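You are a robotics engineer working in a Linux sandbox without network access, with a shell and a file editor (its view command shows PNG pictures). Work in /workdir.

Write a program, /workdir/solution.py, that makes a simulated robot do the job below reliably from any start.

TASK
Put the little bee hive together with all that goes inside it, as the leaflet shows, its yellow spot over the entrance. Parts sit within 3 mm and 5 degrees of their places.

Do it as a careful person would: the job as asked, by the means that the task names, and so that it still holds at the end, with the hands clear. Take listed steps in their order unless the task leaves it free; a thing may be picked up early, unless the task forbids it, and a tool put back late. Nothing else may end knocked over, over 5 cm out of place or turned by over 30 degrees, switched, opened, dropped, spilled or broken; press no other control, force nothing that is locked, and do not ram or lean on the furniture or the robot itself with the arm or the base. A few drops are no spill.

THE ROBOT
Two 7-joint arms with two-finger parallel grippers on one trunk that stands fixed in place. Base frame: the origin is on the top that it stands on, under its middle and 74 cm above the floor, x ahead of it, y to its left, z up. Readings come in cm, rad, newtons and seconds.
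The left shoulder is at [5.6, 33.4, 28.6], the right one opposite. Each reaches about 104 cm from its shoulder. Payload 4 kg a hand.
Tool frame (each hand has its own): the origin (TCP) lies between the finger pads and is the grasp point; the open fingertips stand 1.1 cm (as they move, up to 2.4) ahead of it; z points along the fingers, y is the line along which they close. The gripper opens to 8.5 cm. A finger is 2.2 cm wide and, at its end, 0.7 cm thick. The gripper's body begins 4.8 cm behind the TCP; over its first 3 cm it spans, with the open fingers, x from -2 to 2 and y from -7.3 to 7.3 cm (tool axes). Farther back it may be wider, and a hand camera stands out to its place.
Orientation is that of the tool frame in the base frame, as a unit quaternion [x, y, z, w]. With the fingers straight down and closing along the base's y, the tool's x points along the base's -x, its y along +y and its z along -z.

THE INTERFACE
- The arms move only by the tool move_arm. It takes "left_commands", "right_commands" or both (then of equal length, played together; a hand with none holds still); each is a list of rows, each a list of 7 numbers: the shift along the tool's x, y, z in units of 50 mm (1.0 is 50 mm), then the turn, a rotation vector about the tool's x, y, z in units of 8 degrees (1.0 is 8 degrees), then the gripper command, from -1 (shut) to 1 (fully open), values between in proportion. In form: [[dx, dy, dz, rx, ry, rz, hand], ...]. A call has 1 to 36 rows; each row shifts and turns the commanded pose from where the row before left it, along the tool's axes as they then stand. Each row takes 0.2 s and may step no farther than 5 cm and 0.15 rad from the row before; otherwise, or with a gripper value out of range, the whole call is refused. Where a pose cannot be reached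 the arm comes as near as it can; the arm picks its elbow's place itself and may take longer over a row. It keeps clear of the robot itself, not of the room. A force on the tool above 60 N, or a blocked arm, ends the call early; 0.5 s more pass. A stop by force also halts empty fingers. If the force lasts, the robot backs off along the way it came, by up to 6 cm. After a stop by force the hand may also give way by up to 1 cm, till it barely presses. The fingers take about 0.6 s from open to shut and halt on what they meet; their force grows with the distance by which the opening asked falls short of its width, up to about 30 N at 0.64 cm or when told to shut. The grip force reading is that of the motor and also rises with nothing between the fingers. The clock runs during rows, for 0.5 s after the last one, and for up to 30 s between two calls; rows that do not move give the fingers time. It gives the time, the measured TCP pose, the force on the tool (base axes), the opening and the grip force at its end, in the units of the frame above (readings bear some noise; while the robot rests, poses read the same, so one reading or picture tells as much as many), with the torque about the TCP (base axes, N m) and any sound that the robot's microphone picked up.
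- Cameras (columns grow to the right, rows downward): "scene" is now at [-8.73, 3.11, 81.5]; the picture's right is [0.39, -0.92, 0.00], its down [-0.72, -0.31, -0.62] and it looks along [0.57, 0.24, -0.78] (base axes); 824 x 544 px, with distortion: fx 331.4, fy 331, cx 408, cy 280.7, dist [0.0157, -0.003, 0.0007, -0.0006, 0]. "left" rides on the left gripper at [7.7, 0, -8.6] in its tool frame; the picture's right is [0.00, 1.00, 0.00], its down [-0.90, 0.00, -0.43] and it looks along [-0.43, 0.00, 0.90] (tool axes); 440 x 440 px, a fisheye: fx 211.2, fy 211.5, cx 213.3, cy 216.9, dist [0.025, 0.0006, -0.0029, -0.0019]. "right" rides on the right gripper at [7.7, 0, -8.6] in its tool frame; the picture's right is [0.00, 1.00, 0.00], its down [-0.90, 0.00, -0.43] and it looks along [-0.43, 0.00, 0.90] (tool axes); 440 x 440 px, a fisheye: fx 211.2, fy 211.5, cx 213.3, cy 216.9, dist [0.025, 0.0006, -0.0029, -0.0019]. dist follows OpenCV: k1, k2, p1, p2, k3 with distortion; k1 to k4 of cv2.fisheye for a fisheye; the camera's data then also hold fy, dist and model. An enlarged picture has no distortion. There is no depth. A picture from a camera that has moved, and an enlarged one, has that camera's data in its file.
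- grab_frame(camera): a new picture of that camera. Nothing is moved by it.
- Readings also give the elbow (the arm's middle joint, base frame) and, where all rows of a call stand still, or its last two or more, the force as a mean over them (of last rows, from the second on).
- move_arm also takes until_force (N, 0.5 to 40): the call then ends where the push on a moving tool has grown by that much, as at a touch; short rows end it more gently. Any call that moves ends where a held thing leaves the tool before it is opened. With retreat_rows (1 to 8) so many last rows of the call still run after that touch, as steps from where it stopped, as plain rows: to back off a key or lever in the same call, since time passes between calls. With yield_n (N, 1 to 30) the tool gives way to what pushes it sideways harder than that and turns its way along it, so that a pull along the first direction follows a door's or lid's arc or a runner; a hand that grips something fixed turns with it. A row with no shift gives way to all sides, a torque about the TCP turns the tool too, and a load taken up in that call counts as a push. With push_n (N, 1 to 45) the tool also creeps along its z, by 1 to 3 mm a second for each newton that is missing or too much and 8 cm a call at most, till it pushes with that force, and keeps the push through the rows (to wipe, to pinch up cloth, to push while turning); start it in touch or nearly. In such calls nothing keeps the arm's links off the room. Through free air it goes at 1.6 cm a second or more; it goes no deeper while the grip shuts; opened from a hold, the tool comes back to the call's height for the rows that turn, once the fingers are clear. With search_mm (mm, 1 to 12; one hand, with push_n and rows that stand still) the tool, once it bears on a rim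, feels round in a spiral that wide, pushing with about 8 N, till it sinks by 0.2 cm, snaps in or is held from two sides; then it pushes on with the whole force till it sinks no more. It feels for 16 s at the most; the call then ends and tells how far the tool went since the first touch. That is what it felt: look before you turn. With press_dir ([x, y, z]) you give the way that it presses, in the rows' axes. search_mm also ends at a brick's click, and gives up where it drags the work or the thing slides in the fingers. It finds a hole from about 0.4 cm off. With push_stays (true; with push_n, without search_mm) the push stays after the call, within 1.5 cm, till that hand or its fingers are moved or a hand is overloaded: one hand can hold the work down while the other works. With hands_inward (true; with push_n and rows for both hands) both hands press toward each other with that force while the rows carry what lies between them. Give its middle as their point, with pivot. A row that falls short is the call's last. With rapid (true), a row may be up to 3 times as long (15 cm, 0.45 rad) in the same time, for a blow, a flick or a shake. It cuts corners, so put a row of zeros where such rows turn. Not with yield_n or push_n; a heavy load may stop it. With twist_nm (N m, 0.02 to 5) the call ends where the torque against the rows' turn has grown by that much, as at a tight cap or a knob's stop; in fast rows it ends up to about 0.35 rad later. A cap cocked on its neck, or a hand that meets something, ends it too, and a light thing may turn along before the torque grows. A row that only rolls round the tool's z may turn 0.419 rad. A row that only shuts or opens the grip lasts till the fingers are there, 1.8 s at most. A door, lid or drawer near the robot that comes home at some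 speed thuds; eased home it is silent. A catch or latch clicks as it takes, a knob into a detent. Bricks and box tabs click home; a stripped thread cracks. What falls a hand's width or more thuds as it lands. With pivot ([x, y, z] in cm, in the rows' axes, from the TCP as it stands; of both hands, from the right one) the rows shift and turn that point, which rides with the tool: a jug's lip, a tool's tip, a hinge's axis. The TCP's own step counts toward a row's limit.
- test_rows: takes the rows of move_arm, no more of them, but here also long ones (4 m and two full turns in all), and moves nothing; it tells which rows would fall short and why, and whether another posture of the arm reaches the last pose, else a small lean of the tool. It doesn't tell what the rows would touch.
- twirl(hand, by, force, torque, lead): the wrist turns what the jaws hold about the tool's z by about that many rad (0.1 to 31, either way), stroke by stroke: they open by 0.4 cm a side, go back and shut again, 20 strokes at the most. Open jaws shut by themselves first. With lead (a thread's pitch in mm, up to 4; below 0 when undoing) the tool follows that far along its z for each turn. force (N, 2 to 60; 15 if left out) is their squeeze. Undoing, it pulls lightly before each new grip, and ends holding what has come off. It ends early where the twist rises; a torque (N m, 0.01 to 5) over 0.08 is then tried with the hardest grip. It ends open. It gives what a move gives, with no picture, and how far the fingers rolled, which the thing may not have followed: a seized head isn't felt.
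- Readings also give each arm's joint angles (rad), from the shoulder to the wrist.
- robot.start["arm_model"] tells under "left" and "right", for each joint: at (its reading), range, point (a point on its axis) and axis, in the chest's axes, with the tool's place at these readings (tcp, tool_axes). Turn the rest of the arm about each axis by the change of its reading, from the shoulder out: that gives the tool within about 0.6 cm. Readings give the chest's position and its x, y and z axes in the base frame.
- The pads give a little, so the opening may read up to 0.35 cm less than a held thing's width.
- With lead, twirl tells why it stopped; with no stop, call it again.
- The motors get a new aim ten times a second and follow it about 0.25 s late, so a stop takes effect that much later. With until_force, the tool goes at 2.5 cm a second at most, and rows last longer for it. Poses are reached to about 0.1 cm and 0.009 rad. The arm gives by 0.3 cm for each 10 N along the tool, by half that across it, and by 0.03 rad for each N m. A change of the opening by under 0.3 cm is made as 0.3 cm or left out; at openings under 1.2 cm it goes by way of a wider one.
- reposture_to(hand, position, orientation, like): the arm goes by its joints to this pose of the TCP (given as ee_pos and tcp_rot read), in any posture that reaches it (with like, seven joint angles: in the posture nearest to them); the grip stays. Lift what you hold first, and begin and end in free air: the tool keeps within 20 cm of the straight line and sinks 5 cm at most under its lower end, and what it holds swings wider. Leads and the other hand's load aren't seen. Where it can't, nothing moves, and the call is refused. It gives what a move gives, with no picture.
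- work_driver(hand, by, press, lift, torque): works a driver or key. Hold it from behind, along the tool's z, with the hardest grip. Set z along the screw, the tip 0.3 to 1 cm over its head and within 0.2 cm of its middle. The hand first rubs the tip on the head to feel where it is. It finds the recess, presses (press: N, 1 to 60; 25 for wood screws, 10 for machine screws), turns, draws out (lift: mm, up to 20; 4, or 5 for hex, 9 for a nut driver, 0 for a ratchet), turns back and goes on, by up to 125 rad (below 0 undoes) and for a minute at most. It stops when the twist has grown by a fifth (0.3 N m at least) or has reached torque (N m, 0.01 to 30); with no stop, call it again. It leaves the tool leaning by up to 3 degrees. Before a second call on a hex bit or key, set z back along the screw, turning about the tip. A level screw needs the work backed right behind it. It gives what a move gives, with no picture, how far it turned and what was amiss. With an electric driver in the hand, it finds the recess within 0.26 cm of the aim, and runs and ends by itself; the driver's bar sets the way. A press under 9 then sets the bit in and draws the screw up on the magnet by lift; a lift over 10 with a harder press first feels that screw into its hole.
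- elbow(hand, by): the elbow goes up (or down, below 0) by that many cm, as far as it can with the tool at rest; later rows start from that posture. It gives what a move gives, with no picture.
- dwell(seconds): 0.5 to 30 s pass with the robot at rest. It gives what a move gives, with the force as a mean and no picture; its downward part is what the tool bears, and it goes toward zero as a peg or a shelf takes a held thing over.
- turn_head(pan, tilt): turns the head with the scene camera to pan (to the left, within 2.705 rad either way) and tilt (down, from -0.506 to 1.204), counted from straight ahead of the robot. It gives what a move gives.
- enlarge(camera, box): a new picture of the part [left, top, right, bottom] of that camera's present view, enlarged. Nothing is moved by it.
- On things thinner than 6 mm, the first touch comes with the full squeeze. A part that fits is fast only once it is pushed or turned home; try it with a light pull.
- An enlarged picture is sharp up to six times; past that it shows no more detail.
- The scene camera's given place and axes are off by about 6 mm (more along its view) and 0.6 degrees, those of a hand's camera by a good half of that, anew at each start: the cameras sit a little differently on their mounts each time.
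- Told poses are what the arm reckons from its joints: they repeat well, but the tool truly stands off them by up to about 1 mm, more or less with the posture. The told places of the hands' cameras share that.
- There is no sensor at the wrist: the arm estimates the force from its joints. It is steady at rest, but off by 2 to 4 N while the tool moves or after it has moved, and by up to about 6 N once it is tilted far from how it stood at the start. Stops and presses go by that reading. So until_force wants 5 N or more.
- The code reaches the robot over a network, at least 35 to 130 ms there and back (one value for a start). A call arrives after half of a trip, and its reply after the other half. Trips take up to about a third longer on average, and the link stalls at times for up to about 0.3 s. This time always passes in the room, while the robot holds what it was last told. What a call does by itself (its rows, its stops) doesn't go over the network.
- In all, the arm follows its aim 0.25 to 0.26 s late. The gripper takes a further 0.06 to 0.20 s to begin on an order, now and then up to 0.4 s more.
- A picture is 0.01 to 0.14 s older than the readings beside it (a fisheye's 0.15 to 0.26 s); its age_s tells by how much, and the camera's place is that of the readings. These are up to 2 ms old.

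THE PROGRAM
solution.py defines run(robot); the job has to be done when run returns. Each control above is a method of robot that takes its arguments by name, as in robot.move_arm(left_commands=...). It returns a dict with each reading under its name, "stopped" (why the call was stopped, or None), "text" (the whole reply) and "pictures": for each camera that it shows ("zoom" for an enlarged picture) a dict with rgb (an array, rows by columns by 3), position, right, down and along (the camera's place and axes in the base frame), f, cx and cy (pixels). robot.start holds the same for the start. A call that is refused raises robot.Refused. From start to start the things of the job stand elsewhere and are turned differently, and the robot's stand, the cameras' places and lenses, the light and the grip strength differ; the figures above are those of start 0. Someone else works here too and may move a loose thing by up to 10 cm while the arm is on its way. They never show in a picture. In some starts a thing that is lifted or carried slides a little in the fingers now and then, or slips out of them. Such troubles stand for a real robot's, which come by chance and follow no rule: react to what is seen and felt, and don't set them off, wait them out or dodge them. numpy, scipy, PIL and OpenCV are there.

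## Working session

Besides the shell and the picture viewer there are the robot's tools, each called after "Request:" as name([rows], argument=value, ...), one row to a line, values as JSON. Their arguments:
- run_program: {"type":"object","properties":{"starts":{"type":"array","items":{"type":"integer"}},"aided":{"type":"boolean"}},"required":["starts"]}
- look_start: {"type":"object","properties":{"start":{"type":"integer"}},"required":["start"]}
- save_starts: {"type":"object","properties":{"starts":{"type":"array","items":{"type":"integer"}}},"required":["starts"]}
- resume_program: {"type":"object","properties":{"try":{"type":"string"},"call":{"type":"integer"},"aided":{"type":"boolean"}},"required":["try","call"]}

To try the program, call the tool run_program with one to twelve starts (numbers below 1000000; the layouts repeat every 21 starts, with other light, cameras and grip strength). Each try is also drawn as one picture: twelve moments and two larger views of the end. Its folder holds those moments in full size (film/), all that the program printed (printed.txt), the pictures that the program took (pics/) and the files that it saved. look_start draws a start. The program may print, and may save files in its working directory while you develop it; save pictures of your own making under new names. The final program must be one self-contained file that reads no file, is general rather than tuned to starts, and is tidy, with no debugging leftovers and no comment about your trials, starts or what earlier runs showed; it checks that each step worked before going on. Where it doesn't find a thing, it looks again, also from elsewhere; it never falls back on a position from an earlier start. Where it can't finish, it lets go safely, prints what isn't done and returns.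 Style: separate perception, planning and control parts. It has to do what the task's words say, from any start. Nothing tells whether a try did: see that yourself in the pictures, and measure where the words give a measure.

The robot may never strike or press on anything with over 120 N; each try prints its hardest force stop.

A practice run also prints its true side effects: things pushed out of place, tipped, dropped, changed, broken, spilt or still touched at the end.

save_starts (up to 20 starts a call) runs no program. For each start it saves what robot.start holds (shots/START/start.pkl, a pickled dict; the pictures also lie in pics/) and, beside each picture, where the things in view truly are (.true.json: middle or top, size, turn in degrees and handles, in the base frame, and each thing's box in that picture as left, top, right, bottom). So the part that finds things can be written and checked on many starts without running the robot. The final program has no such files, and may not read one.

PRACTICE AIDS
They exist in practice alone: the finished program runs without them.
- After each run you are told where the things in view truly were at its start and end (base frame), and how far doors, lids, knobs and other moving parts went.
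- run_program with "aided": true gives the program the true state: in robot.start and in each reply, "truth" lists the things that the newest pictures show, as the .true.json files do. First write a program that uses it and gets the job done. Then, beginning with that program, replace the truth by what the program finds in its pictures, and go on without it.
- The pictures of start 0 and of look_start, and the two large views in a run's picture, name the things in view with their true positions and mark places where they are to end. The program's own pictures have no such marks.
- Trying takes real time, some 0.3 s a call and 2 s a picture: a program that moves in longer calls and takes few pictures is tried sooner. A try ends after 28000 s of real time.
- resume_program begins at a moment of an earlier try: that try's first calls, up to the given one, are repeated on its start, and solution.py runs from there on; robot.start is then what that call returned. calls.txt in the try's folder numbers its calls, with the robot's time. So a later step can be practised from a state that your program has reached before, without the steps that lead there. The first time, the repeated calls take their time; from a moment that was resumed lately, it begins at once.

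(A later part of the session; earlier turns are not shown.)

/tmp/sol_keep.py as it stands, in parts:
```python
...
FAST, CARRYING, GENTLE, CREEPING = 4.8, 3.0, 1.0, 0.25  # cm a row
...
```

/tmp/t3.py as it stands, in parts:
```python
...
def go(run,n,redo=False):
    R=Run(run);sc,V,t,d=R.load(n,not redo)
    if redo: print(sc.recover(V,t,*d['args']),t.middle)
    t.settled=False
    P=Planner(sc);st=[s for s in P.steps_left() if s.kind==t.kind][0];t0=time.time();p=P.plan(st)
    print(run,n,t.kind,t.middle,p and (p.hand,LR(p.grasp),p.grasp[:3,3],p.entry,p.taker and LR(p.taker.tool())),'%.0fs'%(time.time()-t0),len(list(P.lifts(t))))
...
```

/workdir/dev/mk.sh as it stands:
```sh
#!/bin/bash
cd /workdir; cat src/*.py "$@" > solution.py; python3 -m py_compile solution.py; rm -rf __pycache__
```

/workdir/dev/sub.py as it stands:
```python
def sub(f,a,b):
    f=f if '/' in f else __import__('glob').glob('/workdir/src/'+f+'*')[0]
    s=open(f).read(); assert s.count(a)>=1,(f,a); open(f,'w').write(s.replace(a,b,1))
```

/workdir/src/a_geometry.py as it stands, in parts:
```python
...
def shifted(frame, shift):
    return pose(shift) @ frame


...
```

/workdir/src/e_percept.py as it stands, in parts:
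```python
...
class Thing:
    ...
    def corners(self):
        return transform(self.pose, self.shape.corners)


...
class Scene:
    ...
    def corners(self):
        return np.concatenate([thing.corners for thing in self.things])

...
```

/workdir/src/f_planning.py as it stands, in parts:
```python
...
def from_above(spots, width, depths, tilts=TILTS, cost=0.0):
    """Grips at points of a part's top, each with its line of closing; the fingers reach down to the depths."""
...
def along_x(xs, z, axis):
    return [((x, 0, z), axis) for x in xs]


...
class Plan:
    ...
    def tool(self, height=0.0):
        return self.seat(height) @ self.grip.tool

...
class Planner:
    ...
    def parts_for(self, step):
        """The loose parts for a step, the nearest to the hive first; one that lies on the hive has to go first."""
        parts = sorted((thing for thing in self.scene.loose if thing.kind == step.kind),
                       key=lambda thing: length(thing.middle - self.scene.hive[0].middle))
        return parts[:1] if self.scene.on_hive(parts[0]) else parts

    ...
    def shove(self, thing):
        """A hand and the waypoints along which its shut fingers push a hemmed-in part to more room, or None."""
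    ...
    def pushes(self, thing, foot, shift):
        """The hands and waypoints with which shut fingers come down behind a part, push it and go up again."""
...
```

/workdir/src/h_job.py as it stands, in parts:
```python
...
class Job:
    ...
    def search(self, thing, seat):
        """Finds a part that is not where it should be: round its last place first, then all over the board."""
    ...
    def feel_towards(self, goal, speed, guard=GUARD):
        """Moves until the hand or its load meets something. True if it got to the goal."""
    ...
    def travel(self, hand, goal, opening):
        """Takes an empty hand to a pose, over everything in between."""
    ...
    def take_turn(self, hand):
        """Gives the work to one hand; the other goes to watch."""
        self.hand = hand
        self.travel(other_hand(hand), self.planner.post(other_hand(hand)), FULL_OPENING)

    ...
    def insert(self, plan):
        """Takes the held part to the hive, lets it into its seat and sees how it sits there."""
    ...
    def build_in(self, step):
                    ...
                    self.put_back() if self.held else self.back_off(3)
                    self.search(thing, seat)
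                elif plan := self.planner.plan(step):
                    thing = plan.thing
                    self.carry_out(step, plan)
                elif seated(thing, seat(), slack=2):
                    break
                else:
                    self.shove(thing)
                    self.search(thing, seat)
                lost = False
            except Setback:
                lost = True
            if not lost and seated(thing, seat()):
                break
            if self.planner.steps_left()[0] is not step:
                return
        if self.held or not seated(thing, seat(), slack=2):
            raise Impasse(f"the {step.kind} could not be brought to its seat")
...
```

```bash
cd /workdir && cat src/f_planning.py
```

```text
# ======================================================================== planning

class Setback(Exception):
    """Something went wrong that another attempt may mend."""


class Impasse(Exception):
    """The job cannot be taken further."""


@dataclass(frozen=True)
class Step:
    """A part, what bears it, its seat there, how far above the seat the two first meet and the push that it needs."""
    kind: str
    base: str
    seat: tuple
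    entry: float
    press: float = 0.0


STEPS = (
    Step("block", "floor", (4.55, ENTRANCE, 1.2), 1.4),
    Step("body", "floor", (-1.25, 0, 2.6), 0.95),
    Step("excluder", "body", (0, GROOVE, -1.4), 11.4),
    *(Step("frame", "body", (0, slot, 0.8), 9.2) for slot in FRAME_SLOTS),
    Step("feeder", "body", (0, FEEDER_SLOT, 3.4), 7.3),
    Step("fondant", "feeder", (0, 0, 0.35), 7.15),
    Step("crown", "body", (0, 0, 10), 0.9),
    Step("cork", "crown", (0, BIG_HOLE, 1.1), 0.7, press=14),
    Step("plug", "crown", (0, SMALL_HOLE, -0.7), 2.5, press=14),
    Step("roof", "crown", (0, 0, -0.8), 4.5),
)

# ------------------------------------------------------------------------ grips

TILTS = np.radians([0, 8, -8, 15, -15, 23, -23, 32, -32, 45, -45])
FAN = np.radians(np.arange(0, 360, 15))
DIAMETERS = [np.array([-np.sin(angle), np.cos(angle), 0]) for angle in FAN[:12]]


@dataclass(frozen=True, eq=False)
class Grip:
    """In a part's frame: the tool, the way that it comes in, the width between the pads, and how poor a choice it is."""
    tool: np.ndarray
    way: np.ndarray
    width: float
    cost: float


@dataclass(frozen=True)
class Handling:
    grips: list  # with which the part can be put in
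    pinches: list  # with which it can be taken up when it has fallen over, to be handed on
    spins: int = 2  # how many ways round it fits
    release: float = 1.2  # how far the fingers open to let go
    soft: bool = False


def pinch(point, axis, angle, beyond, width):
    """The tool closing along an axis and turned about it, with its fingertips so far beyond a point."""
    ahead = X if axis[2] else -Z
    tool = pose(turn=axis * angle) @ pose(turn=np.c_[np.cross(axis, ahead), axis, ahead])
    return shifted(tool, point + tool[:3, 2] * (beyond - fingertip(width)))


def from_above(spots, width, depths, tilts=TILTS, cost=0.0):
    """Grips at points of a part's top, each with its line of closing; the fingers reach down to the depths."""
    beyond = lambda depth, tilt: (depth / 2 - 1.1 * abs(np.sin(tilt))) / np.cos(tilt)
    return [Grip(pinch(spot - Z * depth / 2, side * axis, tilt, beyond(depth, tilt), width),
                 -Z, width, cost + 4 * abs(tilt) + 1.5 * min(rank, 2) + 3 * shallow)
            for (rank, (spot, axis)), (shallow, depth), tilt, side
            in product(enumerate(spots), enumerate(depths), tilts, SIDES)]


def all_round(spots, width, beyonds, angles=FAN, cost=0.0):
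    """Grips at points within a part from all sides of the line of closing; the fingers reach so far beyond them."""
    tools = [(pinch(spot, side * axis, angle, beyond, width), shallow)
             for (spot, axis), (shallow, beyond), angle, side in product(spots, enumerate(beyonds), angles, SIDES)]
    return [Grip(tool, tool[:3, 2], width, cost + 2 * shallow) for tool, shallow in tools]


def walls(x, y, z):
    return ((-x, 0, z), X), ((x, 0, z), X), ((0, -y, z), Y), ((0, y, z), Y)


def over_walls(x, y, z):
    return [(spot, Z) for spot, _ in walls(x, y, z)]


def along_x(xs, z, axis):
    return [((x, 0, z), axis) for x in xs]


def along_y(ys, z, axis):
    return [((0, y, z), axis) for y in ys]


def across(z):
    return [(z * Z, axis) for axis in DIAMETERS]


FLAT = FAN[[6, 18]]
HANDLING = {
    "block": Handling(
        from_above(along_y((0, -1.5, 1.5), 1.4, X), 1.2, (1.2, 0.9)),
        all_round(along_x((0,), 0.7, Y), 6.0, (0.3, 0)) + all_round(along_x((-0.7, 0.7), 0.7, Y), 6.0, (0.3, 0), cost=2)
        + all_round(along_y((-2, 2), 0.7, Z), 1.4, (0.3, 0), cost=1)
        + all_round(along_y((-2, 2), 0.7, X), 1.2, (0.3, 0), cost=1), release=0.8),
    "body": Handling(
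        from_above(walls(5.8, 8.9, 10), 1.2, (3.2, 2.6)), all_round(walls(5.8, 8.9, 1.5), 1.2, (1.5, 0)), spins=1),
    "excluder": Handling(
        from_above(along_x((0, -2.5, 2.5, -4.3, 4.3), 12.1, Y), 0.4, (2.4, 1.4)),
        all_round([spot for z in (1.2, 6, 11) for spot in along_x((-4, 4), z, Y)], 0.4, (1,))),
    "frame": Handling(
        from_above(along_x((0, -2.5, 2.5), 10.1, Y), 1.4, (1.7, 1.1, 0.6)),
        all_round([spot for z in (0.5, 4, 9.2) for spot in along_x((-4.4, 4.4), z, Y)], 1.4, (1,))
        + all_round(along_x((-4.5, 4.5), 4, X), 0.53, (-0.25,), FLAT)
        + all_round(along_x((0, -2.7, 2.7), 0.3, Z), 0.6, (-0.25,), FLAT, cost=1)
        + all_round(along_x((-2.7, 2.7), 9.35, Z), 1.5, (-0.25,), FLAT), release=0.4),
    "feeder": Handling(
        from_above(along_x((0, -2, 2), 7.5, Y), 4.2, (1.6, 0.8))
        + from_above(along_x((-5.2, 5.2), 7.5, X), 1.0, (1.3, 0.9), cost=6),
        all_round(along_x((-3.5, 3.5), 3, Y), 4.2, (1, 0)) + all_round(along_x((-3.5, 3.5), 3.75, Z), 7.5, (1, 0), cost=1),
        release=0.6),
    "fondant": Handling(
        from_above(along_x((0, -2, 2), 6.8, Y), 3.2, (1.1, 1.7)),
        all_round(along_x((-2.8, 2.8), 2.5, Y), 3.2, (1, 0)) + all_round(along_x((-2.8, 2.8), 3.4, Z), 6.8, (1, 0), cost=1),
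        release=0.3, soft=True),
    "crown": Handling(
        from_above(walls(6.1, 9.2, 3.7), 0.6, (1.7, 1.3)),
        all_round(walls(6.1, 9.2, 0), 0.6, (1, 0.4)) + all_round(over_walls(6.1, 9.2, 1.85), 3.7, (1.2,)), spins=1),
    "cork": Handling(
        from_above(across(2.1), 3.2, (1.15, 0.8), TILTS[:7]), all_round(across(1.4), 3.2, (0.5, 0.3)), spins=4, release=0.8),
    "plug": Handling(
        from_above(across(3.8), 2.2, (1.1, 0.8), TILTS[:7]),
        all_round(across(1.2), 1.2, (0.6, 0.1)) + all_round(across(1.0), 1.2, (0.3,), cost=2), spins=4, release=0.8),
    "roof": Handling(
        from_above(along_y((0,), 7.2, X), 1.76, (1.8, 1.3)),
        all_round(walls(6.9, 10, 1.5), 0.6, (1.5, 0)) + all_round(over_walls(6.9, 10, 2.58), 5.17, (1.2,))),
}

# ------------------------------------------------------------------------ plans

HOVER, STAGE = 2.5, 9.0  # fingertips off a part, and off one that the other hand holds
LIFT, APPROACH = 4.0, 2.5  # a part off its place, and over its entry
EMPTY_ROOM, LOADED_ROOM = 4.0, 2.4  # round a hand on its way
EASY_REACH = 69.0  # ahead of the robot, with the fingers straight down
MEETING_POINTS = list(product((48, 55), (-10, 0, 10), (24, 30, 36)))
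MEETING_TURNS = Rotation.random(2000, 0).as_matrix()
SHOVES = [(*shift, 0) for distance in (4, 8, 13) for shift in circle(distance, corners=12)]
SHOVING_TOOLS = [tool_pose((0, 0, 0), np.array([*lean, 0, roll])) for roll in steps(2.4, 0.8)
                 for lean in ((0, 0), *circle(0.3, corners=8), *circle(0.6, corners=8))]


def miss_of(thing, seat):
    """How a part stands off a pose: the shift of its top, its tilt and its turn."""
    local = inverse(seat) @ thing.pose
    turn = 0.0 if thing.kind in ROUND else np.arctan2(local[1, 0], local[0, 0])
    period = 2 * np.pi / HANDLING[thing.kind].spins
    shift = transform(local, thing.shape.top) - thing.shape.top
    return shift, tilt_of(local), abs((turn + period / 2) % period - period / 2)


def seated(thing, seat, slack=1.0):
    shift, tilt, turn = miss_of(thing, seat)
    return max(length(shift[:2]) / 0.26, abs(shift[2]) / 0.2, tilt / 0.065, turn / 0.065) < slack


def strain(hand, tool):
    """How awkward a pose is for the arm."""
    angles = lean_and_roll(tool)
    return max(length(wrist_of(tool) - shoulder(hand)) - 66, 0) / 3 + 0.1 * angles[3] ** 2 + length(angles[:3]) ** 2


def cheapest_first(options):
    return [option for _, option in sorted(options, key=lambda each: each[0])]


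def station(point, roll, height):
    """A pose from which a hand's camera looks down on a point."""
    return pose((point[0] - (1 if roll else 5), point[1], height), -0.21 * Y) @ pose(turn=roll * Z) @ FACING


def route(hand, start, end, load, obstacles, room, rise=0.0):
    """Waypoints straight up, across and straight down: the lowest way that leaves room, or None."""
    raised = lambda tool, height: shifted(tool, Z * max(height - tool[2, 3], 0))
    first = start[2, 3] + rise
    for margin, height in product((room, room / 2, room / 5), min(first, end[2, 3]) + np.arange(0, 29, 1.5)):
        up, over = raised(start, max(height, first)), raised(end, height)
        count = 3 + int(length(over[:3, 3] - up[:3, 3]) / 2.5 + 8 * angle_between(up, over))
        way = [between(up, over, share) for share in np.linspace(0, 1, count)]
        reached = [within_reach(hand, tool) for tool in way]
        if reached[-1 if up[2, 3] == start[2, 3] else 0] and reached == sorted(reached) \
                and all(gap(load(tool), obstacles, margin + 0.1) >= margin for tool in way[1:]):
            return [up, over, end]
    return None


@dataclass(eq=False)
class Plan:
    """How one hand takes a part to a place: its seat, where the other hand takes it over, or a roomier spot."""
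    thing: Thing
    hand: str
    grip: Grip
    base: Thing
    place: np.ndarray = None  # in the base's frame
    entry: float = 0.0
    press: float = 0.0
    opening: float = FULL_OPENING
    taker: "Plan" = None

    @property
    def grasp(self):
        return self.thing.pose @ self.grip.tool

    @property
    def released(self):
        """The opening with which the fingers let go."""
        return np.clip(self.grip.width + HANDLING[self.thing.kind].release, 1.6, FULL_OPENING)

    def drawn_back(self, tool, room=HOVER):
        """The tool, drawn back from where it grips until the fingertips are so far off the part."""
        way, tips = self.grip.way, [(side * 1.1, 0, fingertip(self.grip.width)) for side in SIDES]
        depth = (transform(self.grip.tool, tips) @ way).max() - (self.thing.shape.corners @ way).min()
        return tool @ pose(-self.grip.tool[:3, :3].T @ way * (depth + HOVER) - Z * (room - HOVER))

    def clear(self, tool, opening, obstacles, margin):
        """Whether the hand has room at a grip and on its way in or out."""
        back = self.drawn_back(tool)
        return all(gap(hand_solids(tool + (back - tool) * share, opening), obstacles, margin + 0.1) > margin
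                   for share in (0, 0.3, 0.6, 1))

    def seat(self, height=0.0):
        return shifted(self.base.pose @ self.place, Z * height)

    def tool(self, height=0.0):
        return self.seat(height) @ self.grip.tool

    def load(self, tool):
        return [*hand_solids(tool, self.grip.width), (self.thing.shape, tool @ inverse(self.grip.tool))]


class Planner:
    """Chooses grips, places and where to look from."""

    def __init__(self, scene):
        self.scene = scene
        self.tried = []  # a grip that has been used on the present part is a second choice

    def obstacles(self, *left_out):
        return [*solids_of(without(self.scene.things, *left_out)), (KEEP_OUT, self.scene.one("board").pose)]

    def watcher(self, hand):
        """The other hand at its post."""
        return hand_solids(self.post(other_hand(hand)), FULL_OPENING)

    def around(self, plan):
        """What the hand and its load have to keep clear of."""
        return self.obstacles(plan.thing) + self.watcher(plan.hand)

    def steps_left(self):
        kinds = [step.kind for step in STEPS]
        built = [thing.kind for thing in self.scene.hive]
        return [step for k, step in enumerate(STEPS) if kinds[:k + 1].count(step.kind) > built.count(step.kind)]

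    def parts_for(self, step):
        """The loose parts for a step, the nearest to the hive first; one that lies on the hive has to go first."""
        parts = sorted((thing for thing in self.scene.loose if thing.kind == step.kind),
                       key=lambda thing: length(thing.middle - self.scene.hive[0].middle))
        return parts[:1] if self.scene.on_hive(parts[0]) else parts

    def seat(self, step):
        return self.scene.one(step.base).pose @ pose(step.seat)

    def plan(self, step):
        """The best plan for a step: with one hand, else with two, else by way of another spot, else None."""
        plan = next((plan for plans, thing in product((self.direct, self.relays, self.detours), self.parts_for(step))
                     for plan in plans(step, thing)), None)
        self.tried += [plan.grip] if plan else []
        return plan

    def grasps(self, thing, grips):
        """The hands and grips with which a part is within reach, each with its cost."""
        aside = thing.middle[1] - self.scene.hive[0].middle[1]
        for (hand, side), grip in product(HANDS.items(), grips):
            tool = thing.pose @ grip.tool
            if tool[2, 2] < -0.2 and within_reach(hand, tool) and within_reach(hand, shifted(tool, Z * (LIFT + 2))):
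                yield grip.cost + strain(hand, tool) + max(-aside * side - 8, 0) / 3 + self.tried.count(grip), hand, grip

    def finishes(self, step, thing, hand, grip):
        """The plans in which a hand with this grip reaches the seat, each with its cost."""
        spins = HANDLING[step.kind].spins
        for spin in np.arange(spins) * 2 * np.pi / spins:
            plan = Plan(thing, hand, grip, self.scene.one(step.base), pose(step.seat, Z * spin), step.entry, step.press)
            if within_reach(hand, plan.tool()) and within_reach(hand, plan.tool(step.entry + 2 * APPROACH)):
                yield strain(hand, plan.tool()), plan

    def direct(self, step, thing):
        for plan in cheapest_first((cost + more + 0.5 * angle_between(plan.grasp, plan.tool()), plan)
                                   for cost, hand, grip in self.grasps(thing, HANDLING[step.kind].grips)
                                   for more, plan in self.finishes(step, thing, hand, grip)):
            if self.drop(plan) is not None and self.can_take(plan) \
                    and self.can_carry(plan, plan.grasp, plan.tool(plan.entry + APPROACH), LIFT):
                yield plan

    def lifts(self, thing):
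        """The plans, as yet without a place, in which a hand takes a part up in any way."""
        handling = HANDLING[thing.kind]
        return filter(self.can_take, cheapest_first(
            (cost, Plan(thing, hand, grip, self.scene.one("board")))
            for cost, hand, grip in self.grasps(thing, handling.pinches + handling.grips)))

    def relays(self, step, thing):
        for giver in islice(self.lifts(thing), 16):
            for giver.taker in islice(self.takers(step, giver, giver.grasp), 3):
                if self.meet(giver, giver.taker):
                    yield giver

    def detours(self, step, thing):
        """The plans in which a part is set down on a free spot from which it can go on."""
        lifts, spot = list(islice(self.lifts(thing), 8)), self.free_spots(thing)[0]
        for lie in sorted(thing.shape.lies, key=lambda lie: -lie[2, :3] @ thing.pose[2, :3])[:3] if lifts else ():
            lie = shifted(lie, -transform(lie, thing.shape.middle) * (1, 1, 0))
            places = [pose(spot, Z * turn) @ lie for turn in FAN[::3]]
            places.sort(key=lambda place: angle_between(place, thing.pose))
            plans = (replace(plan, place=inverse(plan.base.pose) @ place) for place, plan in product(places, lifts))
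            plan = next(filter(self.can_set_down, plans), None)
            if plan and self.goes_on(step, thing, plan.seat()):
                yield plan

    def goes_on(self, step, thing, place):
        """Whether a part could be put in if it lay at a place."""
        before, thing.pose = thing.pose, place
        found = any(chain(self.direct(step, thing), self.relays(step, thing)))
        thing.pose = before
        return found

    def takers(self, step, giver, tool):
        """The plans in which the other hand takes a part from one that holds it with its tool at a pose."""
        holding = hand_solids(tool, giver.grip.width)
        for plan in cheapest_first((grip.cost + cost, plan) for grip in HANDLING[step.kind].grips
                                   for cost, plan in self.finishes(step, giver.thing, other_hand(giver.hand), grip)):
            if giver.clear(tool, giver.released, hand_solids(plan.grasp, plan.grip.width), 0.35) \
                    and self.open_for(plan, holding, 0.35) and self.drop(plan) is not None:
                yield plan

    def meet(self, giver, taker):
        """Gives the giver a place in the air at which both hands have room. False if there is none."""
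        options, turns = [], MEETING_TURNS
        for plan in (giver, taker):
            ways = turns @ plan.grip.tool[:3, 2]
            turns = turns[(ways[:, 2] < 0.1) & (ways[:, 1] * HANDS[plan.hand] < -0.3)]
        for turn, point in product(turns, MEETING_POINTS):
            frame = pose(point - turn @ giver.thing.shape.middle, turn)
            tools = [(plan, frame @ plan.grip.tool) for plan in (giver, taker)]
            if all(within_reach(plan.hand, tool) and within_reach(plan.hand, plan.drawn_back(tool, STAGE))
                   for plan, tool in tools):
                options.append((sum(strain(plan.hand, tool) for plan, tool in tools) + point[2] / 20, frame))
        obstacles = {giver: self.around(giver), taker: self.obstacles(taker.thing)}
        roomy = (frame for frame in cheapest_first(options)
                 if all(gap(plan.load(frame @ plan.grip.tool), obstacles[plan], 4) == 4 for plan in obstacles))
        for frame in islice(roomy, 4):
            giver.place, took = inverse(giver.base.pose) @ frame, frame @ taker.grip.tool
            if self.can_carry(giver, giver.grasp, giver.tool(), LIFT) \
                    and self.can_carry(taker, took, taker.tool(taker.entry + APPROACH), 0) \
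                    and self.can_travel(taker, taker.drawn_back(took, STAGE), giver.load(giver.tool())) \
                    and self.can_travel(replace(giver, opening=FULL_OPENING), giver.drawn_back(giver.tool(), STAGE),
                                        taker.load(took)):
                return True
        return False

    def can_take(self, plan):
        return self.open_for(plan, self.around(plan), 0.04) \
            and self.can_travel(plan, plan.drawn_back(plan.grasp), self.watcher(plan.hand) + solids_of([plan.thing]))

    def can_set_down(self, plan):
        return within_reach(plan.hand, plan.tool()) and plan.clear(plan.tool(), plan.released, self.around(plan), 0.04) \
            and self.can_carry(plan, plan.grasp, plan.tool(LIFT), LIFT)

    def can_travel(self, plan, end, others):
        return route(plan.hand, self.post(plan.hand), end, lambda tool: hand_solids(tool, plan.opening),
                     self.obstacles(plan.thing) + others, EMPTY_ROOM) is not None

    def can_carry(self, plan, start, end, rise):
        return route(plan.hand, start, end, plan.load, self.around(plan), LOADED_ROOM, rise) is not None

    @staticmethod
    def open_for(plan, obstacles, margin):
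        """Gives a plan the widest opening that has room on the way in. False if there is none."""
        fits = lambda room: plan.clear(plan.grasp, plan.grip.width + room, obstacles, margin)
        if not (fits(0.35) and plan.clear(plan.grasp, plan.grip.width + 0.35, solids_of([plan.thing]), 0.04)):
            return False
        plan.opening = plan.grip.width + next((room for room in (2.0, 1.4, 0.9, 0.6) if fits(room) and fits(1.3 * room)
                                               and plan.grip.width + room <= FULL_OPENING), 0.35)
        return True

    def drop(self, plan):
        """How far above its seat a part has to be let go for the fingers to stay clear; None if too far."""
        obstacles, most = self.obstacles(plan.thing), 0.2 if plan.press else 0.4 * plan.entry
        clear = lambda height: all(gap(hand_solids(plan.tool(height), opening), obstacles, 0.2) > 0.06
                                   for opening in (plan.released, plan.grip.width))
        return next(height for height in (*np.arange(0, most, 0.1), most) if clear(height)) if clear(most) else None

    def rooms(self, thing, spots):
        """How far each spot is from the other things that rise above it; tall ones count as nearer."""
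        taken = np.concatenate([transform(other.pose, other.shape.skin[::2]) for other in without(self.scene.things, thing)])
        lines = taken - spots[:, None]
        return np.where(lines[..., 2] > 0.3, length(lines[..., :2]) - 0.3 * lines[..., 2], np.inf).min(1)

    def free_spots(self, thing):
        """Spots on the board for a part, those with the most room and within easy reach first."""
        board = self.scene.one("board")
        spots = grid(bounds(board.shape.corners[:, :2], -2 - thing.shape.radius / 2), 1.5).reshape(-1, 2)
        spots = transform(board.pose, np.c_[spots, np.full(len(spots), BOARD_HEIGHT)])
        return spots[np.argsort(0.3 * np.maximum(spots[:, 0] - EASY_REACH, 0) - self.rooms(thing, spots))]

    def resting_place(self, plan):
        """The tool's pose with which a held part stands upright on the best spot that the hand reaches."""
        tools = (pose(spot, plan.seat()[:3, :3]) @ plan.grip.tool for spot in self.free_spots(plan.thing))
        return next(tool for tool in tools if within_reach(plan.hand, shifted(tool, Z * 12)))

    def shove(self, thing):
        """A hand and the waypoints along which its shut fingers push a hemmed-in part to more room, or None."""
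        foot = np.append(thing.middle[:2], thing.corners[:, 2].min())
        low, high = bounds(self.scene.hive[0].corners if foot[2] > 8 else self.scene.one("board").corners, -3)
        shifts = np.array([shift for shift in SHOVES if ((low < foot + shift) & (foot + shift < high))[:2].all()] or [0 * Z])
        ends, obstacles = foot + shifts, self.obstacles(thing)
        costs = 0.2 * length(shifts) + np.maximum(ends[:, 0] - EASY_REACH, 0) - np.minimum(self.rooms(thing, ends), 7)
        room = lambda shift: gap([(thing.shape, shifted(thing.pose, shift + 0.2 * Z))], obstacles, 0)
        least = room(0 * Z) - 0.1
        free = [shift for shift in shifts[np.argsort(costs)] if min(map(room, np.linspace(0 * Z, shift, 12))) > least]
        return next((push for height in np.arange(0, np.ptp(thing.corners[:, 2]) / 2, 2) for shift in free
                     for push in self.pushes(thing, foot + Z * height, shift)), None)

    def pushes(self, thing, foot, shift):
        """The hands and waypoints with which shut fingers come down behind a part, push it and go up again."""
        way = unit(shift)
        behind = foot + way * (((thing.corners - foot) @ way).min() - 1.5)
        reach = pose(-Z * (np.ptp(thing.corners[:, 2]) + HOVER))
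        options = []
        for hand, tool in product(HANDS, SHOVING_TOOLS):
            start = shifted(tool, behind - tool[:3, 2] * fingertip(0) + Z * (0.2 + np.abs(tool[2, :2]) @ (1.1, 0.7)))
            end = shifted(start, shift + 0.6 * way)
            path = [start @ reach, start, end, shifted(end, -way) @ reach]
            if all(within_reach(hand, tool) for tool in path):
                options.append((strain(hand, start), (hand, path)))
        for hand, path in cheapest_first(options):
            around = self.obstacles(thing) + self.watcher(hand)
            legs = zip(path, path[1:], (around + solids_of([thing]), around, around))
            if all(gap(hand_solids(tool, 0), obstacles, 0.2) > 0.1
                   for one, other, obstacles in legs for tool in np.linspace(other, one, 6)):
                yield hand, path

    def post(self, hand):
        """Where an idle hand watches the hive from."""
        side, middle = HANDS[hand], self.scene.hive[0].middle
        return pose((middle[0] - 6, middle[1] + 28.5 * side, 34), -0.26 * Y) @ pose(turn=-0.96 * side * X) @ FACING

    def lookout(self, hand, point, roll):
        """The pose nearest over a point from which a hand can look down on it."""
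        height = self.scene.corners[:, 2].max() + 10
        poses = (station(point + (shoulder(hand) - point) * share, roll, height) for share in np.arange(0, 0.6, 0.04))
        return next((tool for tool in poses if within_reach(hand, tool)), self.post(hand))
```

```bash
cd /workdir && cat src/b_kit.py src/g_control.py; cat dev/tail.py
```

```text
# ======================================================================== the kit
# Each part has its origin under its middle; x points to the hive's front, z up.

SIDES = (-1, 1)
FRAME_SLOTS = (1.3, -1.4, -4.1, -6.8)
GROOVE, FEEDER_SLOT, ENTRANCE = 3.1, 6.0, -4.45
SMALL_HOLE, BIG_HOLE = -2.75, 5.0
BOARD_HEIGHT = 0.9
FIXTURES, ROUND = ("board", "rack"), ("cork", "plug")


def rack_solids():
    """The blocks that keep the frames upright and the plug's socket, in the board's frame."""
    cuts = [-41, *(edge for y in (-39, -34, -29, -24) for edge in span(0.8, y)), -19.3, -18.7, -17]
    outer, inner = (circle(radius, (11.5, 4), 8) for radius in (1.1, 0.8))
    return [*(box(span(0.4, x), ys, (BOARD_HEIGHT, 3.3), "wood") for x in (5.5, 11.5) for ys in zip(cuts[::2], cuts[1::2])),
            *(prism(2, (BOARD_HEIGHT, 3.55), [outer[k - 1], outer[k], inner[k], inner[k - 1]], "wood") for k in range(8))]


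def floor_solids():
    middle, rim = -1.25, (1.2, 2.6)
    cleat = np.array([(0.08, 1.2), (0.08, 2.8), (0.52, 3.53), (1.02, 3.53), (1.02, 1.2)])
    solids = [box(span(8.75), span(10.6), (0, 1.2), "cream"),
              box(span(0.6, middle - 5.8), span(9.5), rim, "cream"),
              box(span(0.6, middle + 5.8), (-9.5, ENTRANCE - 3.1), rim, "cream"),
              box(span(0.6, middle + 5.8), (ENTRANCE + 3.1, 9.5), rim, "cream"),
              prism(1, span(5), cleat * (-1, 1) + (middle - 6.4, 0), "cream"),
              prism(1, (2, 7), cleat + (middle + 6.4, 0), "cream")]
    for side in SIDES:
        solids += [box(span(5.2, middle), span(0.6, side * 8.9), rim, "cream"),
                   prism(0, span(3, middle), (cleat + (9.5, 0)) * (side, 1), "cream")]
    return solids


def block_solids():
    return [box(span(0.6), span(3), (0.77, 1.4), "red"),
            *(box(span(0.6), (side * 0.9, side * 3), (0, 0.77), "red") for side in SIDES)]


def body_solids():
    cuts = [-9.5, *(edge for y in sorted((*FRAME_SLOTS, FEEDER_SLOT)) for edge in span(0.79, y)), 9.5]
    rail = np.array([(0.25, 0), (0.25, 9.85), (0.4, 10), (0.57, 10), (0.57, 0)])
    solids = [prism(0, (6.3, 6.41), circle(1.7, (ENTRANCE, 4.5)), "yellow")]
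    for side in SIDES:
        lining = span(0.3, side * 5.5)
        solids += [box(span(5.2), span(0.6, side * 8.9), (0, 10), "blue"),
                   box(span(0.3, side * 6.1), span(9.5), (0, 10), "blue"),
                   box(lining, span(9.5), (0, 9.35), "wood")]
        solids += [prism(0, lining, [(a, 9.35), (a, 9.8), (a + 0.2 * (a > -9), 10),
                                     (b - 0.2 * (b < 9), 10), (b, 9.8), (b, 9.35)], "wood")
                   for a, b in zip(cuts[::2], cuts[1::2])]
        solids += [prism(0, span(0.2, side * 5), rail * (way, 1) + (GROOVE, 0), "wood") for way in SIDES]
    return solids


def excluder_solids():
    return [box(span(5.1), span(0.2), (10.6, 12.1), "green"),
            box(span(4.2), span(0.2), (0, 1.6), "green"),
            box(span(4.2), span(0.19), (1.6, 10.6), "grid"),
            *(box(span(0.45, side * 4.65), span(0.2), (0, 10.6), "green") for side in SIDES)]


def frame_solids():
    return [box(span(5.7), span(0.7), (8.6, 10.1), "wood"),
            box(span(4.23), span(0.69), (0, 0.6), "wood"),
            box(span(4.23), span(0.15), (0.6, 8.6), "wax"),
            *(box((side * 4.23, side * 4.76), span(0.69), (0, 8.6), "wood") for side in SIDES)]


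def feeder_solids():
    solids = [box(span(5), span(2.1), (0, 0.35), "orange")]
    for side in SIDES:
        solids += [box(span(5), span(0.15, side * 1.95), (0.35, 7.5), "orange"),
                   box(span(0.15, side * 4.85), span(1.8), (0.35, 7.5), "orange"),
                   box(span(0.35, side * 5.35), span(0.7), (6, 7.5), "orange")]
    return solids


def crown_solids():
    solids = [box(span(5.8), span(8.9), (1.2, 1.77), "wood"),
              prism(2, (1.7, 1.78), circle(0.68, (0, SMALL_HOLE)), "hole"),
              prism(2, (1.7, 1.78), circle(1.17, (0, BIG_HOLE)), "hole")]
    for side in SIDES:
        solids += [box(span(0.3, side * 6.1), span(9.5), (0, 3.7), "wood"),
                   box(span(5.8), span(0.3, side * 9.2), (0, 3.7), "wood")]
    return solids


def cork_solids():
    return [prism(2, (0, 0.7), circle(1.13), "wood"), prism(2, (0.7, 2.1), circle(1.6), "wood")]


def plug_solids():
    cell = [(*corner, z) for radius, z in ((0.2, 0), (0.45, 0.6), (0.45, 1.75)) for corner in circle(radius, corners=16)]
    return [(np.array(cell), "cell"),
            prism(2, (1.75, 2.5), circle(0.6), "yellow"), prism(2, (2.5, 3.8), circle(1.1), "yellow")]


def roof_solids():
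    solids = [box(span(7.19), span(10.28), (4.57, 5.17), "tin"), box(span(0.88), span(5.9), (5.17, 7.2), "cream"),
              box(span(6.6), span(9.7), (4.5, 4.57), "cream")]
    for side in SIDES:
        solids += [box((side * 6.6, side * 7.19), span(10.28), (0, 4.57), "cream"),
                   box(span(6.6), (side * 9.7, side * 10.28), (0, 4.57), "cream")]
    return solids


SHAPES = {
    "board": Shape([box(span(16), span(43), (0, BOARD_HEIGHT), "slate")]),
    "rack": Shape(rack_solids()),
    "floor": Shape(floor_solids()),
    "block": Shape(block_solids()),
    "body": Shape(body_solids()),
    "excluder": Shape(excluder_solids()),
    "frame": Shape(frame_solids()),
    "feeder": Shape(feeder_solids()),
    "fondant": Shape([rounded_box(4.45, 1.6, 6.8, 0.3, "white")]),
    "crown": Shape(crown_solids()),
    "cork": Shape(cork_solids()),
    "plug": Shape(plug_solids()),
    "roof": Shape(roof_solids()),
}
GRIPPED_SHAPES = {**SHAPES, "fondant": Shape([rounded_box(4.45, 1.53, 6.8, 0.3, "white")])}

# The table, and the room on the robot's side of the board in which the leaflet stands; in the board's frame.
KEEP_OUT = Shape([box((-45, 18), span(70), (-3, 0), "table"),
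                  prism(1, (-24, 45), [(-15.5, 0), (-32, 27.5), (-45, 27.5), (-45, 0)], "leaflet")])


# ======================================================================== control

FAST, CARRYING, GENTLE, CREEPING = 4.8, 3.0, 1.0, 0.25  # cm a row


class Rig:
    """Moves the arms and the fingers and takes the pictures."""

    def __init__(self, robot):
        self.robot, self.reading = robot, robot.start
        self.opening = dict.fromkeys(HANDS, FULL_OPENING)
        self.aim = {hand: self.tool(hand) for hand in HANDS}  # the orientation last commanded
        pictures = robot.start["pictures"]
        self.lenses = {camera: Lens(pictures[camera]) for camera in (*HANDS, "scene")}
        self.mounts = {hand: inverse(self.tool(hand)) @ camera_pose(pictures[hand]) for hand in HANDS}
        self.head = camera_pose(pictures["scene"])

    def tool(self, hand):
        return pose(self.reading[f"{hand}_ee_pos"], Rotation.from_quat(self.reading[f"{hand}_tcp_rot"]).as_matrix())

    def width(self, hand):
        return self.reading[f"{hand}_grip_width"]

    def force(self, hand):
        return np.array(self.reading[f"{hand}_ft_force"])

    def still_row(self, hand):
        return [0.0] * 6 + [2 * self.opening[hand] / FULL_OPENING - 1]

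    def rows(self, hand, waypoints, speed):
        """Eased rows from the present pose through the waypoints, and the orientation that each commands."""
        here, aim = self.tool(hand), self.aim[hand]
        lag = pose(turn=here[:3, :3].T @ aim[:3, :3])
        rows, last = [], here
        for goal in waypoints:
            sweep = length(lean_and_roll(goal) - lean_and_roll(here))
            effort = max(length(goal[:3, 3] - here[:3, 3]) / speed, sweep / min(0.115, speed / 25))
            count = int(np.ceil(1.5 * effort)) if effort > 1 else 1
            for share in np.arange(1, count + 1) / count:
                point = between(here, goal, share * share * (3 - 2 * share))
                shift = aim[:3, :3].T @ (point[:3, 3] - last[:3, 3])
                turn = turn_of(inverse(aim) @ point @ lag)
                last, aim = point, point @ lag
                rows.append(([*map(float, shift / 5), *map(float, np.degrees(turn) / 8), self.still_row(hand)[6]], aim))
            here = goal
        return rows

    def move(self, paths, speed=FAST, guard=None, rest=0):
        """Takes hands through their waypoints. Returns why the move was stopped, or None."""
        plans = {hand: self.rows(hand, waypoints, speed) for hand, waypoints in paths.items()}
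        count = max(map(len, plans.values())) + rest
        for hand, plan in plans.items():
            plan += [(self.still_row(hand), plan[-1][1])] * (count - len(plan))
        for first in range(0, count, 36):
            batch = {hand: plan[first:first + 36] for hand, plan in plans.items()}
            self.reading = self.robot.move_arm(
                **{f"{hand}_commands": [row for row, _ in plan] for hand, plan in batch.items()},
                **({"until_force": guard} if guard else {}))
            stopped = self.reading["stopped"]
            for hand, plan in batch.items():
                followed = not stopped and angle_between(plan[-1][1], self.tool(hand)) < 0.03
                self.aim[hand] = plan[-1][1] if followed else self.tool(hand)
            if stopped:
                return stopped
        return None

    def offset(self, hand, goal):
        """How far the tool is from a pose; a turn counts as the way of a point 10 cm out."""
        here = self.tool(hand)
        return length(goal[:3, 3] - here[:3, 3]) + 10 * angle_between(here, goal)

    def settle(self, hand, goal, point):
        """Works off the arm's friction until a point that rides with the tool is over where the goal puts it."""
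        local = transform(inverse(goal), point)
        for _ in range(3):
            here = self.tool(hand)
            miss = point - transform(here, local)
            level = angle_between(here, goal) < 0.01
            if level and length(miss[:2]) < 0.05:
                break
            stopped = self.move({hand: [shifted(here, miss) if level else goal]}, GENTLE, rest=1)
            if stopped:
                return stopped
        return None

    def jaws(self, hand, opening):
        self.opening[hand] = float(np.clip(opening, 0, FULL_OPENING))
        self.reading = self.robot.move_arm(**{f"{hand}_commands": [self.still_row(hand)]})

    def wound_up(self, hand):
        """Whether the shoulder has turned so far that the arm may no longer follow."""
        turn, lean = self.reading[f"{hand}_joint angles"][:2]
        return abs(turn) > 1.8 or lean < 0

    def park(self, hand):
        """Parks a hand in the posture with the elbow up and the wrist unwound."""
        goal = parked(hand)
        line = goal[:3, 3] - shoulder(hand)
        self.reading = self.robot.reposture_to(
            hand=hand, position=goal[:3, 3].tolist(),
            orientation=Rotation.from_matrix(goal[:3, :3]).as_quat().tolist(),
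            like=[float(-HANDS[hand] * np.arctan2(line[1], line[0])), 0.2, 0.0, 1.55, 0.0, 1.1, 0.0])
        self.aim[hand] = self.tool(hand) if self.offset(hand, goal) > 0.6 else goal

    def face(self, point):
        """Turns the head to a point."""
        line = point - self.head[:3, 3]
        self.reading = self.robot.turn_head(pan=float(np.arctan2(point[1], point[0])),
                                            tilt=float(np.arctan2(-line[2], length(line[:2]))))
        self.head = camera_pose(self.picture("scene"))

    def picture(self, camera, points=None):
        """A picture, enlarged to the points if any are given."""
        place = self.head if camera == "scene" else self.tool(camera) @ self.mounts[camera]
        window = None if points is None else self.lenses[camera].window(transform(inverse(place), points))
        if window is None:
            return self.robot.grab_frame(camera=camera)["pictures"][camera]
        return self.robot.enlarge(camera=camera, box=window)["pictures"]["zoom"]


# ---- development harness
import pickle, time, traceback, zlib
np.set_printoptions(precision=2, suppress=True, linewidth=200)
NAMES = {'hive floor':'floor','entrance block':'block','hive body':'body','queen excluder':'excluder','wax frame':'frame','frame feeder':'feeder','fondant block':'fondant','crown board':'crown','feed hole cork':'cork','queen cell plug':'plug','hive roof':'roof'}
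class D: armed=False; todo=0; noplan=0; log=None; t=0; truth=[]; snaps=[]; notes=[]; job=None; pics=0; depth=0
def L(*a):
    print('%6.1f'%D.t, *a, file=D.log, flush=True)
def NOTE(*a):
    L('!!',*a); D.notes.append('%.0f '%D.t+' '.join(map(str,a))[:110])
class Proxy:
    def __init__(s,r): s._r=r; s.start=r.start; s.Refused=r.Refused
    def __getattr__(s,n):
        f=getattr(s._r,n)
        def g(**k):
            if n=='move_arm' and D.armed and not k.get('until_force'):
                key=D.job.hand+'_commands';rows=[list(x) for x in k[key]];D.armed=False
                c=int(D.rs.uniform(.05,1 if START<2000 else .5)*len(rows));shut=rows[0][6];op=min(1,2*(D.job.held.grip.width+1.5)/8.5-1)
                rows=rows[:c]+[x[:6]+[op] for x in rows[c:c+2]];rows=rows[:34]
                f(**{key:rows+[[0]*6+[op]]});r=f(**{key:[[0]*6+[shut]]});r['stopped']='the held thing left the tool (injected)'
                D.t=r['time_s'];NOTE('INJECT',D.job.held.thing.kind,c,'at',r[D.job.hand+'_ee_pos']);return r
            r=f(**k); D.t=r.get('time_s',D.t)
            if n in('grab_frame','enlarge'): D.pics+=1
            if 'truth' in r: D.truth=r['truth']
            if r.get('stopped'): L('   stop:',r['stopped'][:90],[r[h+'_ft_force'] for h in HANDS if h+'_commands' in k])
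            for l in r.get('text','').split('\n'):
                if 'heard' in l: NOTE(l)
            return r
        return g
def TR(thing):
    c=[t for t in D.truth if NAMES.get(t['name'])==thing.kind]
    if not c: return '-'
    t=min(c,key=lambda t:length(np.array(t['centre'])-thing.middle))
    return 'true %s y%s t%s err %s'%(t['centre'],t['yaw'],t['tilt'],thing.middle-t['centre'])
def PS(thing): return '%s %s %s'%(thing.kind,thing.middle,np.degrees(turn_of(thing.pose)).round(1))
_vi=View.__init__
def vi(s,picture,mount,solids,limbs):
    _vi(s,picture,mount,solids,limbs); r=D.job.rig
    s.meta=dict(pic={k:v for k,v in picture.items() if k!='rgb'},crc=zlib.crc32(np.ascontiguousarray(picture['rgb']).tobytes()),cam=[c for c,m in D.job.scene.mounts.items() if m is mount][0],limbs=limbs,tools={h:r.tool(h) for h in HANDS},widths={h:r.width(h) for h in HANDS})
View.__init__=vi
def wrap_scene(name):
    f=getattr(Scene,name)
    def g(s,views,*a):
        thing=a[0] if a and isinstance(a[0],Thing) else None
        snap=dict(name=name,t=D.t,views=[v.meta for v in views],mounts={c:m.error.copy() for c,m in s.mounts.items()},settled=[t.settled for t in s.things],things=[(t.kind,t.pose.copy()) for t in s.things],hive=[s.things.index(t) for t in s.hive],thing=s.things.index(thing) if thing else None,args=a[1:] if thing else a,truth=D.truth)
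        before=[t.pose.copy() for t in s.things];t0=time.process_time()
        r=f(s,views,*a); dt=time.process_time()-t0
        snap['after']=[(t.kind,t.pose.copy()) for t in s.things];snap['result']=r;D.snaps.append(snap);n=len(D.snaps)-1
        if thing:
            b=before[s.things.index(thing)]
            L('  #%d'%n,name,r,PS(thing),'moved',thing.middle-transform(b,thing.shape.middle),'ev %.2f'%evidence(views,thing,s.things),[round(evidence([v],thing,s.things),2) for v in views],'hive %.2f'%s.hive_evidence(views) if name=='measure' else '',TR(thing),'cpu %.1f'%dt)
        elif name=='trace_hive': NOTE('#%d trace_hive'%n,r,s.hive[0].middle-transform(before[s.things.index(s.hive[0])],s.hive[0].shape.middle))
        elif name=='refresh': L('  #%d refresh'%n,'cpu %.1f'%dt,np.array([evidence(views,t,s.things,9) for t in s.things]))
        else: L('  #%d'%n,name,len(s.things),'cpu %.1f'%dt)
        return r
    setattr(Scene,name,g)
for n in('discover','confirm','recover','trace_hive','refresh','measure'): wrap_scene(n)
def wrap(cls,name,pre=None,post=None):
    f=getattr(cls,name)
    def g(s,*a,**k):
        if pre: pre(s,*a,**k)
        try: r=f(s,*a,**k)
        except (Setback,Impasse) as e:
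            if not hasattr(e,'seen'): e.seen=1; NOTE(type(e).__name__,name,e)
            raise
        if post: post(s,r,*a,**k)
        return r
    setattr(cls,name,g)
def MS(plan,h=0):
    sh,ti,tu=miss_of(plan.thing,plan.seat(h)); return '%s tilt %.1f turn %.1f'%(sh,np.degrees(ti),np.degrees(tu))
def TRM(plan):
    g=lambda th:min([t for t in D.truth if NAMES.get(t['name'])==th.kind] or [dict(centre=[np.nan]*3)],key=lambda t:length(np.array(t['centre'])-th.middle))['centre']
    return np.array(g(plan.thing))-g(plan.base)-(transform(plan.seat(),plan.thing.shape.middle)-plan.base.middle)
wrap(Job,'__init__',pre=lambda s,r:setattr(D,'job',s))
wrap(Job,'survey',post=lambda s,r:[L(' ',PS(t),TR(t)) for t in s.scene.things])
wrap(Job,'build_in',pre=lambda s,st:(L('=====',st.kind),SAVE()))
LR=lambda t:np.degrees(lean_and_roll(t))[[0,1,3]].round()
wrap(Planner,'plan',post=lambda s,p,*a:NOTE('no plan') if not p else (L if p.entry or p.taker else NOTE)(' plan',p.hand,p.seat()[:3,3],LR(p.grasp),LR(p.tool()),'w',p.grip.width,'open',p.opening,*(('TAKER',p.tool()[:3,3],LR(p.seat()@p.taker.grip.tool),LR(p.taker.tool())) if p.taker else ())))
wrap(Job,'grasp',post=lambda s,r,p:L(' grasped',s.rig.width(s.hand),s.rig.reading[s.hand+'_grasp_force'],'F',s.rig.force(s.hand)))
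wrap(Job,'feel_towards',post=lambda s,r,g,*a:L('   feel',r,s.rig.tool(s.hand)[:3,3]-g[:3,3],'F',s.rig.force(s.hand)))
wrap(Rig,'settle',post=lambda s,r,h,g,*a:L('   settle',s.tool(h)[:3,3]-g[:3,3],'%.3f'%angle_between(s.tool(h),g)))
def offs(s,r,w,sp,hand=None,**k):
    h=hand or s.hand;o=s.rig.offset(h,w[-1])
    if o>.6: NOTE('SHORT go',h,s.rig.tool(h)[:3,3]-w[-1][:3,3],'%.2f'%o)
wrap(Job,'go',post=offs)
wrap(Job,'measure',post=lambda s,r,p,*a:None if a else L('   held miss',MS(p),'true',TRM(p)))
wrap(Job,'align',post=lambda s,r,p:L(' align',r))
wrap(Job,'slide',post=lambda s,r,p,h:L(' slide',r))
wrap(Planner,'shove',post=lambda s,r,t:NOTE('shove',t.kind,r and (r[0],r[1][1][:3,3],r[1][2][:3,3])))
wrap(Job,'centre',post=lambda s,r,p,h:L(' centre',r))
wrap(Job,'lower',post=lambda s,r,p,*a:L(' lower',r) if r else NOTE('lower failed',p.thing.kind,MS(p)))
wrap(Job,'insert',post=lambda s,r,p:L(' inspect',MS(p),'true',TRM(p)) if seated(p.thing,p.seat()) else NOTE('unseated',p.thing.kind,MS(p)))
wrap(Rig,'park',pre=lambda s,h:D.t>25 and NOTE('park',h,s.reading[h+'_joint angles']))
wrap(Job,'hand_over',post=lambda s,r,*a:NOTE('handed over',r.thing.kind))
wrap(Job,'search',post=lambda s,r,t,*a:NOTE('found',PS(t),TR(t)[-22:]))
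for n in('put_down','back_off','search','carry','let_go','hand_over','pick'): wrap(Job,n,pre=lambda s,*a,n=n:L(' >',n))
def SAVE(): pickle.dump(D.snaps,open('snaps.pkl','wb'))
import os,re
START=int(re.findall(r'start(\d+)',os.getcwd())[-1]) if 'start' in os.getcwd() else 0
D.rs=np.random.default_rng(START)
if 1000<=START<9000:
    ATTEMPTS=12
    _carry,_build,_plan=Job.carry,Job.build_in,Planner.plan
    def carry(s,goal):
        D.armed=D.todo>0;D.todo-=1
        try: _carry(s,goal)
        finally: D.armed=False
    def plan(s,*a):
        p=_plan(s,*a);D.noplan+=not p
        if D.noplan>3: raise Impasse('no plan twice')
        return p
    def build(s,st):
        D.todo=int(D.rs.uniform()<TORTURE.get(st.kind,0));D.noplan=0;n=len(s.scene.hive);th=s.planner.parts_for(st)[0]
        try: _build(s,st)
        except Impasse:
            NOTE('SKIP',st.kind)
            if st.kind in('body','feeder','crown') or s.held or gap(solids_of([th]),solids_of(s.scene.hive),1)<.3 and th.middle[2]>8: raise
            globals()['STEPS']=tuple(x for x in STEPS if x is not st)
            if st.kind=='frame': th.kind='wasted';GRIPPED_SHAPES['wasted']=SHAPES['wasted']=SHAPES['frame']
    Job.carry,Job.build_in,Planner.plan=carry,build,plan
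    TORTURE=dict(block=1,body=.5,excluder=.5,frame=.4,feeder=1,fondant=1,crown=1,cork=1,plug=1,roof=1)
    if START>=2000: TORTURE.update(body=1,excluder=1,frame=.6)
_run=run
def run(robot):
    D.log=open('log.txt','w'); 
    try: _run(Proxy(robot))
    except Exception: L(traceback.format_exc()); print(traceback.format_exc()[-700:])
    SAVE(); print('t %.0f pics %d cpu %.0f'%(D.t,D.pics,time.process_time())); print('\n'.join([n for n in D.notes if not re.search('heard|slipped out|SHORT',n)][:(40 if START>=1000 else 12)]))
```

```bash
cd /workdir && cat dev/sub.py && cat > /tmp/e1.py <<'EOF'
import sys; sys.path.insert(0,'dev')
from sub import sub
sub('h','''    def shove(self, thing):
        """Pushes a part that no grip can get at to where there is more room, if that can be done."""
        if found := self.planner.shove(thing):
            hand, (above, start, end, away) = found
            self.take_turn(hand)
            self.travel(hand, above, 0)
            if self.feel_towards(start, GENTLE / 2):
                self.feel_towards(end, GENTLE / 2)
            self.go([shifted(self.rig.tool(hand), (away - end)[:3, 3])], GENTLE)
''','''    def shove(self, hand, path):
        """Pushes a part that no grip can get at to where there is more room."""
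        above, start, end, away = path
        self.take_turn(hand)
        self.travel(hand, above, 0)
        if self.feel_towards(start, GENTLE / 2):
            self.feel_towards(end, GENTLE / 2)
        self.go([shifted(self.rig.tool(hand), (away - end)[:3, 3])], GENTLE)
''')
sub('h','''                    self.shove(thing)
                    self.search(thing, seat)
''','''                    if shove := self.planner.shove(step):
                        thing, hand, path = shove
                        self.shove(hand, path)
                    self.search(thing, seat)
''')
sub('f','''    def shove(self, thing):
        """A hand and the waypoints along which its shut fingers push a hemmed-in part to more room, or None."""
''','''    def shove(self, step):
        """A hemmed-in part for a step, a hand and the waypoints along which it pushes the part free; or None."""
        return next(((thing, *push) for thing in self.parts_for(step) for push in self.shoves(thing)), None)

    def shoves(self, thing):
        """The pushes that take a part to more room, the best first."""
''')
sub('f','''        return next((push for height in np.arange(0, np.ptp(thing.corners[:, 2]) / 2, 2) for shift in free
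                     for push in self.pushes(thing, foot + Z * height, shift)), None)
''','''        for height, shift in product(np.arange(0, np.ptp(thing.corners[:, 2]) / 2, 2), free):
            yield from self.pushes(thing, foot + Z * height, shift)
''')
sub('f','from_above(along_x((0, -2.5, 2.5), 10.1, Y), 1.4','from_above(along_x((0, -2.5, 2.5, -4.3, 4.3), 10.1, Y), 1.4')
EOF
python3 /tmp/e1.py; sed -i "s/wrap(Planner,'shove',post=lambda s,r,t:NOTE('shove',t.kind,r and (r\[0\],r\[1\]\[1\]\[:3,3\],r\[1\]\[2\]\[:3,3\])))/wrap(Planner,'shove',post=lambda s,r,t:NOTE('shove',t.kind,r and (r[1],r[2][1][:3,3],r[2][2][:3,3])))/" dev/tail.py; grep -n "'shove'" dev/tail.py; dev/mk.sh dev/tail.py; python3 dev/lint.py; cat /tmp/t3.py; ls runs | tail -30
```

```text
def sub(f,a,b):
    f=f if '/' in f else __import__('glob').glob('/workdir/src/'+f+'*')[0]
    s=open(f).read(); assert s.count(a)>=1,(f,a); open(f,'w').write(s.replace(a,b,1))
90:wrap(Planner,'shove',post=lambda s,r,t:NOTE('shove',t.kind,r and (r[1],r[2][1][:3,3],r[2][2][:3,3])))
undefined []
unused []
unused attrs []
unknown attrs ['vertices', 'default_rng', 'equations', 'start', 'move_arm', 'reposture_to', 'turn_head', 'Refused', 'simplices', 'neighbors', 'points', 'enlarge', 'grab_frame']
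long lines [] lines 2201
exec(open('/workdir/dev/snap.py').read().split("if __name__")[0])
LR=lambda t:np.degrees(lean_and_roll(t))[[0,1,3]].round()
def go(run,n,redo=False):
    R=Run(run);sc,V,t,d=R.load(n,not redo)
    if redo: print(sc.recover(V,t,*d['args']),t.middle)
    t.settled=False
    P=Planner(sc);st=[s for s in P.steps_left() if s.kind==t.kind][0];t0=time.time();p=P.plan(st)
    print(run,n,t.kind,t.middle,p and (p.hand,LR(p.grasp),p.grasp[:3,3],p.entry,p.taker and LR(p.taker.tool())),'%.0fs'%(time.time()-t0),len(list(P.lifts(t))))
if __name__=='__main__':
    go('028_start1111',62,True)
    for n in [k for k,s in enumerate(Run('028_start1110').snaps) if s['name']=='recover'][1:]: go('028_start1110',n)
026_start31
026_start32
026_start9001
026_start9002
027_start33
027_start34
027_start35
027_start36
027_start37
027_start9001
027_start9002
027_start9003
028_start1110
028_start1111
028_start38
028_start39
028_start40
028_start42
028_start43
028_start44
028_start45
028_start46
029_start2000
029_start2001
029_start2002
029_start2003
029_start2004
029_start2005
029_start2006
029_start2007
```

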